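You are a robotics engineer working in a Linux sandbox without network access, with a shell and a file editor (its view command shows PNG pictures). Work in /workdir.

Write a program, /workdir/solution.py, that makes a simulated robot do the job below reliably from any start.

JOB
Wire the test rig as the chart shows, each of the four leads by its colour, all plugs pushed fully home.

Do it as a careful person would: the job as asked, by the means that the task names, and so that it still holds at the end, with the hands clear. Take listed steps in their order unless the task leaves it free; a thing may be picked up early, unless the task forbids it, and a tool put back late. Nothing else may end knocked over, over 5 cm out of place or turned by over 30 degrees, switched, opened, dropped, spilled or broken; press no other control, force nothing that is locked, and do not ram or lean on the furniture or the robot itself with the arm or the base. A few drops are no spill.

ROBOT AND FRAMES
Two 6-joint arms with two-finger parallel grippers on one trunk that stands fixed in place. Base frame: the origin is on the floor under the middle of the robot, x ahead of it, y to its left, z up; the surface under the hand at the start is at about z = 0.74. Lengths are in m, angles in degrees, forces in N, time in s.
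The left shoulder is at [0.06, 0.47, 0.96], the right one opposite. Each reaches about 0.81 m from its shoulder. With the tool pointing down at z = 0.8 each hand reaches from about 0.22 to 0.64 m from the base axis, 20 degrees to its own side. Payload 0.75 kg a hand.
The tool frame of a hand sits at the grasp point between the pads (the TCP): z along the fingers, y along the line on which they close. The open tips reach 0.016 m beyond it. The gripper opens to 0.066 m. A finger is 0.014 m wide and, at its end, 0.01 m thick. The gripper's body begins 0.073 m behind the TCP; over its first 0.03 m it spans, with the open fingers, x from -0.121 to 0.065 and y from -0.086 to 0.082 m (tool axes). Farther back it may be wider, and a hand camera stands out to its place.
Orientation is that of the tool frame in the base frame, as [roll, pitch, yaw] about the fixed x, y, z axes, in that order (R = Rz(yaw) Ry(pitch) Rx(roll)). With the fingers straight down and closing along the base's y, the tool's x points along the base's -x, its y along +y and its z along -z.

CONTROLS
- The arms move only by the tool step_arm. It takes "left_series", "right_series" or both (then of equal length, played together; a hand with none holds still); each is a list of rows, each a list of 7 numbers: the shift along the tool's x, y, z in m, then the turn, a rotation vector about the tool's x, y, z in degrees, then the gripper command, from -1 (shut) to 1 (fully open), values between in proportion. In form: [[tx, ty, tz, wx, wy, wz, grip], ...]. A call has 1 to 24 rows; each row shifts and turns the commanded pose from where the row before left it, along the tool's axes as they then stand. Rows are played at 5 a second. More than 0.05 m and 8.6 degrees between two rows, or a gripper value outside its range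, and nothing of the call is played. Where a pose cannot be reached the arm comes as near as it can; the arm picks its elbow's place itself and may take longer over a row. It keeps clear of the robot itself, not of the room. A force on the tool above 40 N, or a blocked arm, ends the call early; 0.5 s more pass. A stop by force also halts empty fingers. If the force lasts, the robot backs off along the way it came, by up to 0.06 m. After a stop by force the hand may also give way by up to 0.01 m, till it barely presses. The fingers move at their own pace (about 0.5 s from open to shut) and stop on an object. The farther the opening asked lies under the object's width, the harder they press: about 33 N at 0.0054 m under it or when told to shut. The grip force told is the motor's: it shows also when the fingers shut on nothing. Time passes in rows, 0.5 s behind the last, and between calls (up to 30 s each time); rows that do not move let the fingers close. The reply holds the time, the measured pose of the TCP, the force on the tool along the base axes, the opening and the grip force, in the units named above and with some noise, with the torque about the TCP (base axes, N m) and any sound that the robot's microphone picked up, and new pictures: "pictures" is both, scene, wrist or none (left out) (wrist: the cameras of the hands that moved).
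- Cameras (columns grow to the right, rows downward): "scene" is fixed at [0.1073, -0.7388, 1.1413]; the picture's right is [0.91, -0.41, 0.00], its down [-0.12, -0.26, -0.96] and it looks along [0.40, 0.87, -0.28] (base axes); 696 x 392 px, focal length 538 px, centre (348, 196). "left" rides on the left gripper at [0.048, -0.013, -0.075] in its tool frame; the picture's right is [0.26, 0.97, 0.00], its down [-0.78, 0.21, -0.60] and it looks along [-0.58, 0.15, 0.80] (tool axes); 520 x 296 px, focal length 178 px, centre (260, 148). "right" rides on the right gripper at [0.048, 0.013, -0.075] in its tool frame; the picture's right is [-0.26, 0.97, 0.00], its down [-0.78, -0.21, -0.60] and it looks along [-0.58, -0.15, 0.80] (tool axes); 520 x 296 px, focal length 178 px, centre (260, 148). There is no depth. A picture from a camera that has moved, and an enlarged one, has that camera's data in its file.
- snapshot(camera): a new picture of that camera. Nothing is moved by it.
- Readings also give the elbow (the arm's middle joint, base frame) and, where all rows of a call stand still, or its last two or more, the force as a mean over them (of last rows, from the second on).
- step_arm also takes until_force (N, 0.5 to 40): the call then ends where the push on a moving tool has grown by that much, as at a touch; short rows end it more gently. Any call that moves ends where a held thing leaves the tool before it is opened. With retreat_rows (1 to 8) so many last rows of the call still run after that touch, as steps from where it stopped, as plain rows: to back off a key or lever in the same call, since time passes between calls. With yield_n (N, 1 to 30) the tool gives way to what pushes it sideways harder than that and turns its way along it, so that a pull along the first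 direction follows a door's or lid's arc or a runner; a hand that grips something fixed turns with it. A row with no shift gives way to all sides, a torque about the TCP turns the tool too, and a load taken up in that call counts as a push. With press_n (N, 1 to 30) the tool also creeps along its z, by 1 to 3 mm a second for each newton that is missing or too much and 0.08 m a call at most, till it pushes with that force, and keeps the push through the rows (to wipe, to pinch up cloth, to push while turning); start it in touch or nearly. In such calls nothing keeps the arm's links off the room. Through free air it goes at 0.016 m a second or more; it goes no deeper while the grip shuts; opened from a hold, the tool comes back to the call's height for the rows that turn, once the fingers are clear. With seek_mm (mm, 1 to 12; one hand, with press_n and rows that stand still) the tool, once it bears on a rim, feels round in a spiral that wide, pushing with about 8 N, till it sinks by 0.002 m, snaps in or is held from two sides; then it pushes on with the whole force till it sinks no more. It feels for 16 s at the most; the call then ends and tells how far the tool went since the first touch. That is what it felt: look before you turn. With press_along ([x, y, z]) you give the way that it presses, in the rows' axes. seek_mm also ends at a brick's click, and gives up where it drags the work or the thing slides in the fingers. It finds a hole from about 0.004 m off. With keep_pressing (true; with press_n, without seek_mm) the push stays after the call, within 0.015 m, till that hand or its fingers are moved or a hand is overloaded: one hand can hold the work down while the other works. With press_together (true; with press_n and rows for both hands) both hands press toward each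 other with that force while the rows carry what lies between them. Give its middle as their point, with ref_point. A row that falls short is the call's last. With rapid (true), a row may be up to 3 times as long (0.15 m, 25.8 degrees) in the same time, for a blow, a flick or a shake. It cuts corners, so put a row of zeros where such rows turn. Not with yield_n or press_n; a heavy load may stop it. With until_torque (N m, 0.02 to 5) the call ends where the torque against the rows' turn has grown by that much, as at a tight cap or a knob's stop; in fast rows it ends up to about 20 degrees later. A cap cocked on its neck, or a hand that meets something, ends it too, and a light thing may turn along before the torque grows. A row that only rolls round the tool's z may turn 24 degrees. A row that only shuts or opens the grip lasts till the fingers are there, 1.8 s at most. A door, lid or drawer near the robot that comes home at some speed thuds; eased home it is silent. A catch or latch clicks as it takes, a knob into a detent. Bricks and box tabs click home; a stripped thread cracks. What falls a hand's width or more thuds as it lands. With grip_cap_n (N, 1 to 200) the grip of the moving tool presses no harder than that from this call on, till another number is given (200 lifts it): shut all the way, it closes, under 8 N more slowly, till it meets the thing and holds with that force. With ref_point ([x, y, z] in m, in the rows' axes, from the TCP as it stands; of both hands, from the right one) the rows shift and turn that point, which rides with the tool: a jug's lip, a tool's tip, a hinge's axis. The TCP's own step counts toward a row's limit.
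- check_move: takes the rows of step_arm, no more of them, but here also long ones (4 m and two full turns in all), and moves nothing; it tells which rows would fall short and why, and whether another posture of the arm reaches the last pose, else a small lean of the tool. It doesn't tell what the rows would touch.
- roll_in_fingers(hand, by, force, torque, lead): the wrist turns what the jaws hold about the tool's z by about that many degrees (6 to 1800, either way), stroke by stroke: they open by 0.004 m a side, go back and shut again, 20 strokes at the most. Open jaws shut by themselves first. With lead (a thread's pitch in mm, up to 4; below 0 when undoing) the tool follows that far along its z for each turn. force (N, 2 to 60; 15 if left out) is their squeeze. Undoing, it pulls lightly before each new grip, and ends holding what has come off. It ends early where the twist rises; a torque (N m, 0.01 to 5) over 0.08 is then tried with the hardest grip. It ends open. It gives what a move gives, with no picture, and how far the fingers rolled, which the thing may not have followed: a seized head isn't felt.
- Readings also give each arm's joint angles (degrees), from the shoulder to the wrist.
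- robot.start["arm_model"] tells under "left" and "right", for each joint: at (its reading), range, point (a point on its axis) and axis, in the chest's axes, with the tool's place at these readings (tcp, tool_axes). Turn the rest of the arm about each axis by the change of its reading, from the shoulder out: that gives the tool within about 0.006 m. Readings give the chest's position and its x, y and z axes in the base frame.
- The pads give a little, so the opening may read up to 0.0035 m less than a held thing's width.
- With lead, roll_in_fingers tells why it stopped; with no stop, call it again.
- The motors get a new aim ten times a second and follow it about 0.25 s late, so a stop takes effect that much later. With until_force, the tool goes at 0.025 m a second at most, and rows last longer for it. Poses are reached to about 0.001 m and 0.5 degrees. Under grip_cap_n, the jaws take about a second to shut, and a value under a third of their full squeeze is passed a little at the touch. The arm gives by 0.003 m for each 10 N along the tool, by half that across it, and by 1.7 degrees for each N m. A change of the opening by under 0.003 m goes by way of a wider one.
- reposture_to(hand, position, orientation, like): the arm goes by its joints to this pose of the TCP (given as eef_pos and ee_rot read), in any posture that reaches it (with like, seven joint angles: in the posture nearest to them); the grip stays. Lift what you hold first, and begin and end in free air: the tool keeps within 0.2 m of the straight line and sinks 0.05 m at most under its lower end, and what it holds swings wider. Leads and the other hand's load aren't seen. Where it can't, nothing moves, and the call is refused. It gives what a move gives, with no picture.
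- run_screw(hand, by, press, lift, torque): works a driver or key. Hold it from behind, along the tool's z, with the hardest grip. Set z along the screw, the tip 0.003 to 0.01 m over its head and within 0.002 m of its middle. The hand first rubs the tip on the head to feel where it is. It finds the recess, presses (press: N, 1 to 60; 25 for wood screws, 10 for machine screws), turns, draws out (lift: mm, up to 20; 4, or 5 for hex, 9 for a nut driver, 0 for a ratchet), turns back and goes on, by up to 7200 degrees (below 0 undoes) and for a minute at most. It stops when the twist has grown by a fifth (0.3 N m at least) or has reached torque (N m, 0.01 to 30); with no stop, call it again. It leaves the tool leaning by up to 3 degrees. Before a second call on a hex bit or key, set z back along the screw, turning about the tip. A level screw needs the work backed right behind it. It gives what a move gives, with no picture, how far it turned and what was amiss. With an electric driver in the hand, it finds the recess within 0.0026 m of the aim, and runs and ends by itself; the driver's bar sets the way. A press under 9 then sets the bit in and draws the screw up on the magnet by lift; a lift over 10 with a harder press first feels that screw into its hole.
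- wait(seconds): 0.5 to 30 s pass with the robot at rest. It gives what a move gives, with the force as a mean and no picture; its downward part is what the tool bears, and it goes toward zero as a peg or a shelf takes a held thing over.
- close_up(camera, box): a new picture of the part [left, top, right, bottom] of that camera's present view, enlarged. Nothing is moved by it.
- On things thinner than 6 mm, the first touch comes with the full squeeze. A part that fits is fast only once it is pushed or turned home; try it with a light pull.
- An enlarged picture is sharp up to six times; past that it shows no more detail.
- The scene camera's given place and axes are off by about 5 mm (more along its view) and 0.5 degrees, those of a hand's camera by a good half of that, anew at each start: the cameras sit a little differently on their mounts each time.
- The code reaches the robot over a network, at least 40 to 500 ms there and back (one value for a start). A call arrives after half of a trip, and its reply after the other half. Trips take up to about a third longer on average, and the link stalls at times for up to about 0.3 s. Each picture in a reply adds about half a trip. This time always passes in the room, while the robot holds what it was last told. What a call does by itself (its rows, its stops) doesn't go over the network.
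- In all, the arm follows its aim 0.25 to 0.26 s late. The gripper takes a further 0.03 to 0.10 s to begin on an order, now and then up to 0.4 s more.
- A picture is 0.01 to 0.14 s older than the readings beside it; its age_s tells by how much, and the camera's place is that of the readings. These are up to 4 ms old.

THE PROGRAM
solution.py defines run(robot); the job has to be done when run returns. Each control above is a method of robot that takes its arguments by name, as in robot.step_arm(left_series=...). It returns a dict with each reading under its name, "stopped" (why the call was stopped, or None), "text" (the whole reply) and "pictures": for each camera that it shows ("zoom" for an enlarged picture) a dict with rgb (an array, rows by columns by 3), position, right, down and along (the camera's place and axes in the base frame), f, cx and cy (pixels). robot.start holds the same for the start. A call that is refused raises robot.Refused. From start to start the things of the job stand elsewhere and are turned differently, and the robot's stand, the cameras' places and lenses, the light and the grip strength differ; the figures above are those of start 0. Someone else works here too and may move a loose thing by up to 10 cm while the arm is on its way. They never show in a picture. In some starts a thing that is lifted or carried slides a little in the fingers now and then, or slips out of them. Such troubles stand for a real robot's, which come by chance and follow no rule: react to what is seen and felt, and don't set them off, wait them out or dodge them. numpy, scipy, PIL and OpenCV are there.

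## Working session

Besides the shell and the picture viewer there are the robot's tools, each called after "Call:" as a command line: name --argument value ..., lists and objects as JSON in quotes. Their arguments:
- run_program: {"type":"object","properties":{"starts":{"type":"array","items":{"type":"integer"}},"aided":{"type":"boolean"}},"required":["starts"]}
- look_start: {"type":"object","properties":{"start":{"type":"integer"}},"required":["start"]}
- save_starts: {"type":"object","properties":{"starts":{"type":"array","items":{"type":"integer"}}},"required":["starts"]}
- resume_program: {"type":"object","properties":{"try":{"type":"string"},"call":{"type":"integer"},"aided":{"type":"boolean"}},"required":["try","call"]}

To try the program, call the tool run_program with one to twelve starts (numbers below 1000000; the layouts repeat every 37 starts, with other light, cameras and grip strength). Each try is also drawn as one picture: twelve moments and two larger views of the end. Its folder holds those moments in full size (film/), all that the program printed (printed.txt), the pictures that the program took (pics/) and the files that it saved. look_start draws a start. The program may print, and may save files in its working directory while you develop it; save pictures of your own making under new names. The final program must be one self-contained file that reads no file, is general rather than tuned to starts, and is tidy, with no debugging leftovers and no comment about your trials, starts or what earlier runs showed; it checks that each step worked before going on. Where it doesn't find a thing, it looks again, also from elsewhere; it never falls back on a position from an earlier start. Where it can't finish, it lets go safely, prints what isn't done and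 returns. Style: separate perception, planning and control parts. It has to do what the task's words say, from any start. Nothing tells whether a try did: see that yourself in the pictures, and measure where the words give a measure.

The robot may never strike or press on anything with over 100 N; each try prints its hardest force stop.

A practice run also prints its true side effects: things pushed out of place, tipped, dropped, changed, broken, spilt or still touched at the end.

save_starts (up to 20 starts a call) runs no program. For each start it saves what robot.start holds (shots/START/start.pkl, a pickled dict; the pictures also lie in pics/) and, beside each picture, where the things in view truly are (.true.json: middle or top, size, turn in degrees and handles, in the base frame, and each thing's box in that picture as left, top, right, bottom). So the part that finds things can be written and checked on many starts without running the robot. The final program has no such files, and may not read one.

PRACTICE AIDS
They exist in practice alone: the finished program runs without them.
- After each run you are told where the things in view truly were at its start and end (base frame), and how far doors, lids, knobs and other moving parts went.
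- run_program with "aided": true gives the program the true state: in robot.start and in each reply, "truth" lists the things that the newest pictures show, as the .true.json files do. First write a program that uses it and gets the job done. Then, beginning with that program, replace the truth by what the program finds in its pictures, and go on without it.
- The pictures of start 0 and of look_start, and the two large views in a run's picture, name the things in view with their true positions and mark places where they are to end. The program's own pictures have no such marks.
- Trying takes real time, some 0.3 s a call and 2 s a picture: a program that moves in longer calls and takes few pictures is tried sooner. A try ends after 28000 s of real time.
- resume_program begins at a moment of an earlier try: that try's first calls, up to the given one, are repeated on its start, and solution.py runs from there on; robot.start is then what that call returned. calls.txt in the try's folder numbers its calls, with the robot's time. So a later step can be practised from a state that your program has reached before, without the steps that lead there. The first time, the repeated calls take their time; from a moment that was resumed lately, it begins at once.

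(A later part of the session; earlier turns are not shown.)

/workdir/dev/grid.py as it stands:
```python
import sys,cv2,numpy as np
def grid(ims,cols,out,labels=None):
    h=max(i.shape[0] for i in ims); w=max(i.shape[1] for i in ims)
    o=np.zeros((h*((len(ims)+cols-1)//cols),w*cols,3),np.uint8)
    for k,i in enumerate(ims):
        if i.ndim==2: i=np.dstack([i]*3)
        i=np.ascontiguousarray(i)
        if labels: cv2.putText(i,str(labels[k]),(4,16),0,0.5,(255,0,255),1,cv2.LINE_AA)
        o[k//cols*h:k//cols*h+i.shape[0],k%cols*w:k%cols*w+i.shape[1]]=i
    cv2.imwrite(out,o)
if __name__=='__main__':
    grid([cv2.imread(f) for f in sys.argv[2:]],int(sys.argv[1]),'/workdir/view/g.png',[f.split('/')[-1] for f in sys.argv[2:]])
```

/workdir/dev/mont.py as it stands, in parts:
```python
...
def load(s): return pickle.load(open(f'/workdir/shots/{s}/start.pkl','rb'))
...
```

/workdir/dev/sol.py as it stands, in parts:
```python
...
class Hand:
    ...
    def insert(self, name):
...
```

```bash
cd /workdir; cat dev/src/l_plan.py
```

```text
# ======================================================================================
# Planning: grasps, and the order of the plugs
# ======================================================================================

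GRIP_BACK = 0.019
STANDOFF = 0.018
CARRY_X, CARRY_Z = -0.055, 0.084
TRAVEL_Z = 0.105
ROBOT_DECK = np.array([(-0.3, -0.6, 0), (0.19, 0.6, 0.835)])
GRIPPER_BODY = grid(np.linspace(-0.121, 0.065, 10), np.linspace(-0.086, 0.086, 9), [-0.103, -0.073])

# `handle` is the plug or the piece of cable that is gripped and `grip` the tool's pose in its
# frame. With a `place` it is laid down there, and not taken to a socket.
Grasp = namedtuple("Grasp", "ease hand handle grip place", defaults=(None,))
View = namedtuple("View", "ease hand pose")


def tip_of(kind):
    return frame((SHAPES[kind].nose * MM, 0, 0))


def levelled(pose):
    return flat(*pose[:3, 3], heading(pose))


def raised(pose, height):
    return moved(pose, (0, 0, height))


def grip_on(kind, lean, back):
    """The tool in a plug's frame, with the fingertips level with the plug's underside."""
    height = 7 * abs(np.sin(lean)) + 16 * np.cos(lean) - SHAPES[kind].height / 2
    return frame((-GRIP_BACK - back, 0, height * MM), tool_axes(0, lean))


def side_gaps(plug):
    """How far the open fingers are to stand from a plug's left and right side."""
    return np.clip(np.array(plug.room) - 0.011, 0.0025, 0.008 if plug.kind == "cable" else 0.004)


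def hover_over(plug, grip):
    return levelled(plug.pose) @ moved(grip, (-0.012, 0, 0.07))


def before_socket(name, distance):
    """A plug's pose with its tip this far in front of a socket."""
    return socket_pose(name) @ frame((-distance, 0, 0)) @ inverse(tip_of(SOCKETS[name].kind))


def plan_view(hands, x, y, height):
    """A hand, and a tool pose well within its reach from which its camera sees what lies round a place."""
    views = []
    for hand, back in product(hands, np.arange(0, 0.1, 0.01)):
        level = turn((0, -20 * DEG, 0)) @ tool_axes((-14 if hand.side == "left" else 14) * DEG, 0)
        pose = frame((x - height / 2 - back, y, height), level)
        views.append(View(min(hand.arm.margin(pose), 11 * DEG) - 2 * back - 2 * DEG * hand.parked, hand, pose))
    return max(views, key=lambda view: view.ease)


def in_box(points, corners, margin):
    return ((points > corners.min(0) - margin) & (points < corners.max(0) + margin)).all(1).any()


def hand_is_clear(arm, pose, opening, solids, margin):
    """Whether a hand at this pose keeps off these solids, the bench and the robot's own deck."""
    shares = np.linspace(0, 1, 7)[:, None, None, None]
    fingers = carry(pose, np.concatenate([(shares * corners[:, None] + (1 - shares) * corners).reshape(-1, 3)
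                                          for corners in finger_solids(opening, [FINGER[0], FINGERTIP])]))
    body = carry(pose, GRIPPER_BODY)
    return not (any(in_box(fingers, solid, margin) or in_box(body, solid, 0.008) for solid in solids)
                or body[:, 2].min() < 0.015 or in_box(carry(arm.calibration.rig, body), ROBOT_DECK, 0.005))


def plan_grasp(hands, plug, goals, solids, leans=range(5, 46, 5), backs=(0, 0.004)):
    """The best way to take a plug from where it lies through the poses `goals`, or None."""
    start, width, options = levelled(plug.pose), SHAPES[plug.kind].width * MM, []
    for hand in hands:
        for lean, back in grid(np.array(leans) * DEG, backs):
            grip = grip_on(plug.kind, lean, back)
            poses = [hover_over(plug, grip)] + [raised(start @ grip, height) for height in (0.045, 0.03, 0.015, 0)]
            poses += [goal @ grip for goal in goals]
            margin = min(hand.arm.margin(pose) for pose in poses)
            if margin > 0:
                ease = min(margin, 12 * DEG) - 0.15 * abs(lean - 25 * DEG) - 1.5 * DEG * hand.parked
                options.append((Grasp(ease - 30 * back, hand, plug, grip), poses))
    for grasp, poses in sorted(options, key=lambda option: -option[0].ease):
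        openings = [width + 0.02] + [width + 2 * side_gaps(plug).max()] * 4 + [width] * len(goals)
        if all(hand_is_clear(grasp.hand.arm, *state, solids, 0.003) for state in zip(poses, openings)):
            return grasp
    return None


def plan_entry(arm, plug, grip, solids):
    """How far ahead of the grip the fingers come down to find room, and the room that they find there."""
    def allowed(ahead):
        pose = levelled(plug.pose) @ moved(grip, (ahead, 0, 0))
        return arm.margin(pose) > 0 and hand_is_clear(arm, pose, SHAPES[plug.kind].width * MM + 0.008, solids, 0.007)

    entries = [(0.0, plug.room)] + [(ahead, room) for ahead, room in plug.room_ahead if allowed(ahead)]
    return max(entries, key=lambda entry: min(*entry[1], 0.013) - 0.12 * entry[0])


def plan_connection(hands, plug, name, plugged):
    goals = [socket_pose(name), raised(before_socket(name, STANDOFF + 0.01), 0.02)]
    return plan_grasp(hands, plug, goals, obstacles(plugged))


def overhang(plug, name, far_y=None):
    """How much the lead from a socket would hang in the way of the fingers at a loose plug, from 0 to 1.

    The lead comes straight out, sinks to the mat and bends toward `far_y`.
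    """
    x, y, _ = carry(plug.pose, (-GRIP_BACK, 0, 0))
    near_y = socket_pose(name)[1, 3]
    bent_y = near_y if far_y is None else near_y + (far_y - near_y) * ramp(x, -0.05, -0.25)
    aside = max(y - max(near_y, bent_y), min(near_y, bent_y) - y)
    return (0.3 + 0.7 * ramp(x, -0.17, -0.11)) * ramp(aside, 0.038, 0.022)


def lies_across(plug, other):
    """Whether a plug's cable crosses over that of another just behind the two plugs."""
    over, under = other.under.get(plug.colour, np.inf), plug.under.get(other.colour, np.inf)
    return apart(plug, other) < 0.03 and over < min(under, 0.07)


def resting_places(plug, name, others, near_y):
    """The plug lying at places in front of the devices, the best for the way to its socket first."""
    def still_across(place, other):
        return lies_across(plug, other) and (place.pose - other.pose)[1, 3] * (plug.pose - other.pose)[1, 3] > 0

    def crowding(place):
        return (sum(overhang(place, other) for other in SOCKETS if other != name)
                + 4 * sum(still_across(place, other) for other in others)
                + sum(ramp(apart(place, other, 0.1), 0.035, 0.02) + ramp(apart(other, place, 0.1), 0.035, 0.02)
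                      for other in others)
                + 4 * abs(place.pose - socket_pose(name))[1, 3] + 2 * abs(place.pose - plug.pose)[1, 3]
                + abs(heading(place.pose)) + 2 * abs(place.pose[0, 3] + 0.06))

    ys = near_y + np.arange(-0.08, 0.081, 0.01)
    return sorted((plug._replace(pose=laid(x, y, yaw, plug.kind))
                   for x, y, yaw in grid([-0.04, -0.07, -0.11], ys, np.array([0, -20, 20]) * DEG)), key=crowding)


def plan_relay(takers, hands, plug, name, others, plugged):
    """A grasp for one of `takers` that lays a plug where one of `hands` can take it to its socket; or None."""
    def grasp_through(*goals):
        return plan_grasp(takers, plug, goals, obstacles(plugged), range(-15, 46, 10), (0, 0.004, 0.009))

    for place in resting_places(plug, name, others, socket_pose(name)[1, 3])[:60] if grasp_through() else []:
        onward = plan_connection(hands, place, name, plugged)
        if onward and onward.ease > 0:
            grasp = grasp_through(place.pose, raised(place.pose, 0.04))
            if grasp:
                return grasp._replace(place=place.pose)
    return None


def plan_pull(hands, pulls, end, distance, plugged):
    """The first feasible one of `pulls`, each a piece of cable and its goal; or None.

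    Pieces go first that lie free, at about this distance from the lead's end.
    """
    def awkwardness(pull):
        piece = pull[0]
        return (4 * ramp(min(piece.room), 0.018, 0.004) + 5 * sum(overhang(piece, other) for other in plugged)
                + 20 * abs(apart(piece, end) - distance))

    for piece, goal in sorted(pulls, key=awkwardness)[:160]:
        grasp = plan_grasp(hands, piece, [goal, raised(goal, 0.04)], obstacles(plugged), range(-5, 36, 10), [0])
        if grasp:
            return grasp._replace(place=goal)
    return None


def plan_drag(hands, plug, name, others, plugged):
    """A grasp on a plug's cable that pulls the plug into the open and leaves the cable slack; or None."""
    def slack(piece, goal):
        spans = [np.linalg.norm((goal - socket_pose(end))[:3, 3]) for end in CHART[plug.colour] if end in plugged]
        return apart(piece, plug) + sum(spans) < (CABLE_LENGTH - 30) * MM

    places = [place for place in resting_places(plug, name, others, plug.pose[1, 3])
              if place.pose[0, 3] < -0.06 and np.linalg.norm((place.pose - plug.pose)[:2, 3]) > 0.04]
    shifts = [place.pose @ inverse(levelled(plug.pose)) for place in places[:8]]
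    pulls = [(piece, shift @ piece.pose) for piece, shift in product(plug.cable, shifts)]
    return plan_pull(hands, [pull for pull in pulls if slack(*pull)], plug, 0.015, plugged)


def plan_tug(hands, lead, plugged):
    """A grasp that draws a lead's loose end back along the lead, whose pieces are listed from that end on; or None."""
    pulls = [(piece, frame(onward.pose[:3, 3], piece.pose[:3, :3])) for piece, onward in zip(lead[8:32], lead[20:])]
    return plan_pull(hands, pulls, lead[0], 0.09, plugged) if len(lead) > 50 else None


def pairings(seen, wanted):
    """Each loose plug with the sockets that it may go to; twin plugs keep their order from left to right."""
    pairs = []
    for plug in seen:
        names = [name for name in wanted if (COLOUR_OF[name], SOCKETS[name].kind) == plug[:2]]
        twins = [other for other in seen if other is not plug and other[:2] == plug[:2]]
        if twins and len(names) == 2:
            names = [names[int(plug.pose[1, 3] < twins[0].pose[1, 3])]]
        pairs += [(plug, name) for name in names]
    return pairs


def choose_move(seen, wanted, plugged, failures, cleared):
    """The plug and socket to deal with next, and whether the plug is only to be laid out of the way.

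    Twisted leads are parted first. Then come plugs with room and leads that lie on top, and
    no socket is filled while a plug lies under it.
    """
    def covered(plug, name):
        far_y = spine(plug, 0.1)[0, 1]
        return [(overhang(other, name, far_y), other, goal) for other, goal in pairs if other is not plug]

    def cost(pair):
        plug, name = pair
        return (6 * ramp(min(plug.room), 0.013, 0.004) + 8 * (1 - plug.score) + 3 * failures[name]
                + 8 * sum(cover[0] for cover in covered(plug, name)) + 5 * (plug.colour in pinned)
                + 2 * sum(overhang(plug, other) for other in plugged)
                + 4 * abs(plug.pose - socket_pose(name))[1, 3] + 3 * socket_pose(name)[1, 3])

    pairs = pairings(seen, wanted)
    pinned = {plug.colour for plug, other in product(seen, seen) if other.colour in plug.under}
    if not pairs:
        return None
    for (plug, name), other in product(pairs, seen):
        if lies_across(plug, other) and other.colour in plug.under and name not in cleared:
            return plug, name, True
    plug, name = min(pairs, key=cost)
    for _, other, goal in covered(plug, name):
        if overhang(other, name) > 0.6 and cleared.count(goal) < 2:
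            return other, goal, True
    return plug, name, False
```

Call:
save_starts --starts '[1000,1001,1002,1003,1004,1005,1006,1007,1008,1009,1010,1011,1012,1013,1014,1015,1016,1017,1018,1019]'

```text
shots/1000: start.pkl, pics/000_scene.true.json, pics/000_right.true.json, pics/000_left.true.json
shots/1001: start.pkl, pics/000_scene.true.json, pics/000_right.true.json, pics/000_left.true.json
shots/1002: start.pkl, pics/000_scene.true.json, pics/000_right.true.json, pics/000_left.true.json
shots/1003: start.pkl, pics/000_scene.true.json, pics/000_right.true.json, pics/000_left.true.json
shots/1004: start.pkl, pics/000_scene.true.json, pics/000_right.true.json, pics/000_left.true.json
shots/1005: start.pkl, pics/000_scene.true.json, pics/000_right.true.json, pics/000_left.true.json
shots/1006: start.pkl, pics/000_scene.true.json, pics/000_right.true.json, pics/000_left.true.json
shots/1007: start.pkl, pics/000_scene.true.json, pics/000_right.true.json, pics/000_left.true.json
shots/1008: start.pkl, pics/000_scene.true.json, pics/000_right.true.json, pics/000_left.true.json
shots/1009: start.pkl, pics/000_scene.true.json, pics/000_right.true.json, pics/000_left.true.json
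shots/1010: start.pkl, pics/000_scene.true.json, pics/000_right.true.json, pics/000_left.true.json
shots/1011: start.pkl, pics/000_scene.true.json, pics/000_right.true.json, pics/000_left.true.json
shots/1012: start.pkl, pics/000_scene.true.json, pics/000_right.true.json, pics/000_left.true.json
shots/1013: start.pkl, pics/000_scene.true.json, pics/000_right.true.json, pics/000_left.true.json
shots/1014: start.pkl, pics/000_scene.true.json, pics/000_right.true.json, pics/000_left.true.json
shots/1015: start.pkl, pics/000_scene.true.json, pics/000_right.true.json, pics/000_left.true.json
shots/1016: start.pkl, pics/000_scene.true.json, pics/000_right.true.json, pics/000_left.true.json
shots/1017: start.pkl, pics/000_scene.true.json, pics/000_right.true.json, pics/000_left.true.json
shots/1018: start.pkl, pics/000_scene.true.json, pics/000_right.true.json, pics/000_left.true.json
shots/1019: start.pkl, pics/000_scene.true.json, pics/000_right.true.json, pics/000_left.true.json
```

Call:
save_starts --starts '[1020,1021,1022,1023,1024,1025,1026,1027,1028,1029,1030,1031,1032,1033,1034,1035,1036,1037,1038,1039]'

```text
shots/1020: start.pkl, pics/000_scene.true.json, pics/000_right.true.json, pics/000_left.true.json
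shots/1021: start.pkl, pics/000_scene.true.json, pics/000_right.true.json, pics/000_left.true.json
shots/1022: start.pkl, pics/000_scene.true.json, pics/000_right.true.json, pics/000_left.true.json
shots/1023: start.pkl, pics/000_scene.true.json, pics/000_right.true.json, pics/000_left.true.json
shots/1024: start.pkl, pics/000_scene.true.json, pics/000_right.true.json, pics/000_left.true.json
shots/1025: start.pkl, pics/000_scene.true.json, pics/000_right.true.json, pics/000_left.true.json
shots/1026: start.pkl, pics/000_scene.true.json, pics/000_right.true.json, pics/000_left.true.json
shots/1027: start.pkl, pics/000_scene.true.json, pics/000_right.true.json, pics/000_left.true.json
shots/1028: start.pkl, pics/000_scene.true.json, pics/000_right.true.json, pics/000_left.true.json
shots/1029: start.pkl, pics/000_scene.true.json, pics/000_right.true.json, pics/000_left.true.json
shots/1030: start.pkl, pics/000_scene.true.json, pics/000_right.true.json, pics/000_left.true.json
shots/1031: start.pkl, pics/000_scene.true.json, pics/000_right.true.json, pics/000_left.true.json
shots/1032: start.pkl, pics/000_scene.true.json, pics/000_right.true.json, pics/000_left.true.json
shots/1033: start.pkl, pics/000_scene.true.json, pics/000_right.true.json, pics/000_left.true.json
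shots/1034: start.pkl, pics/000_scene.true.json, pics/000_right.true.json, pics/000_left.true.json
shots/1035: start.pkl, pics/000_scene.true.json, pics/000_right.true.json, pics/000_left.true.json
shots/1036: start.pkl, pics/000_scene.true.json, pics/000_right.true.json, pics/000_left.true.json
shots/1037: start.pkl, pics/000_scene.true.json, pics/000_right.true.json, pics/000_left.true.json
shots/1038: start.pkl, pics/000_scene.true.json, pics/000_right.true.json, pics/000_left.true.json
shots/1039: start.pkl, pics/000_scene.true.json, pics/000_right.true.json, pics/000_left.true.json
```

Call:
save_starts --starts '[1040,1041,1042,1043,1044,1045,1046,1047,1048,1049,1050,1051,1052,1053,1054,1055,1056,1057,1058,1059]'

```text
shots/1040: start.pkl, pics/000_scene.true.json, pics/000_right.true.json, pics/000_left.true.json
shots/1041: start.pkl, pics/000_scene.true.json, pics/000_right.true.json, pics/000_left.true.json
shots/1042: start.pkl, pics/000_scene.true.json, pics/000_right.true.json, pics/000_left.true.json
shots/1043: start.pkl, pics/000_scene.true.json, pics/000_right.true.json, pics/000_left.true.json
shots/1044: start.pkl, pics/000_scene.true.json, pics/000_right.true.json, pics/000_left.true.json
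shots/1045: start.pkl, pics/000_scene.true.json, pics/000_right.true.json, pics/000_left.true.json
shots/1046: start.pkl, pics/000_scene.true.json, pics/000_right.true.json, pics/000_left.true.json
shots/1047: start.pkl, pics/000_scene.true.json, pics/000_right.true.json, pics/000_left.true.json
shots/1048: start.pkl, pics/000_scene.true.json, pics/000_right.true.json, pics/000_left.true.json
shots/1049: start.pkl, pics/000_scene.true.json, pics/000_right.true.json, pics/000_left.true.json
shots/1050: start.pkl, pics/000_scene.true.json, pics/000_right.true.json, pics/000_left.true.json
shots/1051: start.pkl, pics/000_scene.true.json, pics/000_right.true.json, pics/000_left.true.json
shots/1052: start.pkl, pics/000_scene.true.json, pics/000_right.true.json, pics/000_left.true.json
shots/1053: start.pkl, pics/000_scene.true.json, pics/000_right.true.json, pics/000_left.true.json
shots/1054: start.pkl, pics/000_scene.true.json, pics/000_right.true.json, pics/000_left.true.json
shots/1055: start.pkl, pics/000_scene.true.json, pics/000_right.true.json, pics/000_left.true.json
shots/1056: start.pkl, pics/000_scene.true.json, pics/000_right.true.json, pics/000_left.true.json
shots/1057: start.pkl, pics/000_scene.true.json, pics/000_right.true.json, pics/000_left.true.json
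shots/1058: start.pkl, pics/000_scene.true.json, pics/000_right.true.json, pics/000_left.true.json
shots/1059: start.pkl, pics/000_scene.true.json, pics/000_right.true.json, pics/000_left.true.json
```

Call:
save_starts --starts '[1060,1061,1062,1063,1064,1065,1066,1067,1068,1069,1070,1071,1072,1073,1074,1075,1076,1077,1078,1079]'

```text
shots/1060: start.pkl, pics/000_scene.true.json, pics/000_right.true.json, pics/000_left.true.json
shots/1061: start.pkl, pics/000_scene.true.json, pics/000_right.true.json, pics/000_left.true.json
shots/1062: start.pkl, pics/000_scene.true.json, pics/000_right.true.json, pics/000_left.true.json
shots/1063: start.pkl, pics/000_scene.true.json, pics/000_right.true.json, pics/000_left.true.json
shots/1064: start.pkl, pics/000_scene.true.json, pics/000_right.true.json, pics/000_left.true.json
shots/1065: start.pkl, pics/000_scene.true.json, pics/000_right.true.json, pics/000_left.true.json
shots/1066: start.pkl, pics/000_scene.true.json, pics/000_right.true.json, pics/000_left.true.json
shots/1067: start.pkl, pics/000_scene.true.json, pics/000_right.true.json, pics/000_left.true.json
shots/1068: start.pkl, pics/000_scene.true.json, pics/000_right.true.json, pics/000_left.true.json
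shots/1069: start.pkl, pics/000_scene.true.json, pics/000_right.true.json, pics/000_left.true.json
shots/1070: start.pkl, pics/000_scene.true.json, pics/000_right.true.json, pics/000_left.true.json
shots/1071: start.pkl, pics/000_scene.true.json, pics/000_right.true.json, pics/000_left.true.json
shots/1072: start.pkl, pics/000_scene.true.json, pics/000_right.true.json, pics/000_left.true.json
shots/1073: start.pkl, pics/000_scene.true.json, pics/000_right.true.json, pics/000_left.true.json
shots/1074: start.pkl, pics/000_scene.true.json, pics/000_right.true.json, pics/000_left.true.json
shots/1075: start.pkl, pics/000_scene.true.json, pics/000_right.true.json, pics/000_left.true.json
shots/1076: start.pkl, pics/000_scene.true.json, pics/000_right.true.json, pics/000_left.true.json
shots/1077: start.pkl, pics/000_scene.true.json, pics/000_right.true.json, pics/000_left.true.json
shots/1078: start.pkl, pics/000_scene.true.json, pics/000_right.true.json, pics/000_left.true.json
shots/1079: start.pkl, pics/000_scene.true.json, pics/000_right.true.json, pics/000_left.true.json
```

Call:
save_starts --starts '[1080,1081,1082,1083,1084,1085,1086,1087,1088,1089,1090,1091,1092,1093,1094,1095,1096,1097,1098,1099]'

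```text
shots/1080: start.pkl, pics/000_scene.true.json, pics/000_right.true.json, pics/000_left.true.json
shots/1081: start.pkl, pics/000_scene.true.json, pics/000_right.true.json, pics/000_left.true.json
shots/1082: start.pkl, pics/000_scene.true.json, pics/000_right.true.json, pics/000_left.true.json
shots/1083: start.pkl, pics/000_scene.true.json, pics/000_right.true.json, pics/000_left.true.json
shots/1084: start.pkl, pics/000_scene.true.json, pics/000_right.true.json, pics/000_left.true.json
shots/1085: start.pkl, pics/000_scene.true.json, pics/000_right.true.json, pics/000_left.true.json
shots/1086: start.pkl, pics/000_scene.true.json, pics/000_right.true.json, pics/000_left.true.json
shots/1087: start.pkl, pics/000_scene.true.json, pics/000_right.true.json, pics/000_left.true.json
shots/1088: start.pkl, pics/000_scene.true.json, pics/000_right.true.json, pics/000_left.true.json
shots/1089: start.pkl, pics/000_scene.true.json, pics/000_right.true.json, pics/000_left.true.json
shots/1090: start.pkl, pics/000_scene.true.json, pics/000_right.true.json, pics/000_left.true.json
shots/1091: start.pkl, pics/000_scene.true.json, pics/000_right.true.json, pics/000_left.true.json
shots/1092: start.pkl, pics/000_scene.true.json, pics/000_right.true.json, pics/000_left.true.json
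shots/1093: start.pkl, pics/000_scene.true.json, pics/000_right.true.json, pics/000_left.true.json
shots/1094: start.pkl, pics/000_scene.true.json, pics/000_right.true.json, pics/000_left.true.json
shots/1095: start.pkl, pics/000_scene.true.json, pics/000_right.true.json, pics/000_left.true.json
shots/1096: start.pkl, pics/000_scene.true.json, pics/000_right.true.json, pics/000_left.true.json
shots/1097: start.pkl, pics/000_scene.true.json, pics/000_right.true.json, pics/000_left.true.json
shots/1098: start.pkl, pics/000_scene.true.json, pics/000_right.true.json, pics/000_left.true.json
shots/1099: start.pkl, pics/000_scene.true.json, pics/000_right.true.json, pics/000_left.true.json
```

```bash
cd /workdir; cat > dev/expo.py <<'E'
import cv2,glob,numpy as np,re,pickle
res={}
for d in glob.glob('runs/*/pics')+glob.glob('shots/*/pics'):
    m=re.search(r'start(\d+)|shots/(\d+)',d); s=int(m.group(1) or m.group(2))
    if s in res: continue
    row=[]
    for cam in ('scene','left','right'):
        f=glob.glob(d+f'/000_{cam}.png')
        if not f: break
        im=cv2.imread(f[0]).astype(int)
        row+=[np.percentile(im[...,1],70),float((im[...,1]>=252).mean())]
    if len(row)==6: res[s]=row
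print(len(res))
for k in (0,2,4):
    o=sorted(res,key=lambda s:res[s][k]+100*res[s][k+1])
    print(k,[(s,int(res[s][k])) for s in o[:6]],'...',[(s,int(res[s][k]),round(res[s][k+1],2)) for s in o[-12:]])
E
python dev/expo.py
```

```text
161
0 [(30, 144), (235, 151), (1075, 151), (1088, 153), (29, 154), (1062, 155)] ... [(22, 210, 0.09), (1078, 211, 0.08), (1094, 215, 0.08), (1008, 217, 0.1), (1072, 216, 0.11), (1073, 216, 0.12), (1014, 221, 0.08), (1029, 221, 0.14), (1076, 224, 0.12), (1089, 226, 0.1), (1085, 254, 0.36), (1061, 255, 0.46)]
2 [(1016, 136), (1023, 151), (1005, 152), (235, 157), (1065, 159), (34, 159)] ... [(1061, 225, 0.08), (232, 225, 0.08), (1080, 224, 0.1), (17, 227, 0.09), (1015, 234, 0.17), (1082, 236, 0.22), (246, 241, 0.17), (1037, 244, 0.2), (32, 244, 0.21), (1076, 252, 0.3), (1069, 253, 0.32), (245, 255, 0.58)]
4 [(226, 139), (1004, 151), (1049, 151), (1009, 153), (1092, 153), (1075, 153)] ... [(246, 221, 0.07), (1013, 219, 0.11), (1014, 223, 0.09), (1, 227, 0.1), (1072, 228, 0.14), (1035, 231, 0.12), (1024, 229, 0.14), (1085, 232, 0.18), (1069, 238, 0.2), (244, 238, 0.2), (1073, 241, 0.22), (1086, 254, 0.34)]
```

```bash
cd /workdir; python - <<'E'
import cv2,glob,numpy as np,sys
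sys.path.insert(0,'dev')
from grid import grid
ims=[]
for s,c in [(1069,'left'),(1076,'left'),(1086,'right'),(32,'left'),(1037,'left'),(1073,'right'),(1061,'scene'),(1085,'scene'),(1016,'left')]:
    im=cv2.resize(cv2.imread(f'shots/{s}/pics/000_{c}.png'),(520,296)); cv2.putText(im,f'{s} {c}',(5,15),0,0.5,(255,0,255),1); ims.append(im)
grid(ims,3,'view/g.png')
E
cat shots/1069/pics/000_scene.true.json | python -c "
import json,sys
for t in json.load(sys.stdin)[:40]: print({k:t[k] for k in t if k!='box'})" | cut -c1-200 | head -30
```

```text
Traceback (most recent call last):
  File "<string>", line 3, in <module>
    for t in json.load(sys.stdin)[:40]: print({k:t[k] for k in t if k!='box'})
             ~~~~~~~~~~~~~~~~~~~~^^^^^
KeyError: slice(None, 40, None)
```

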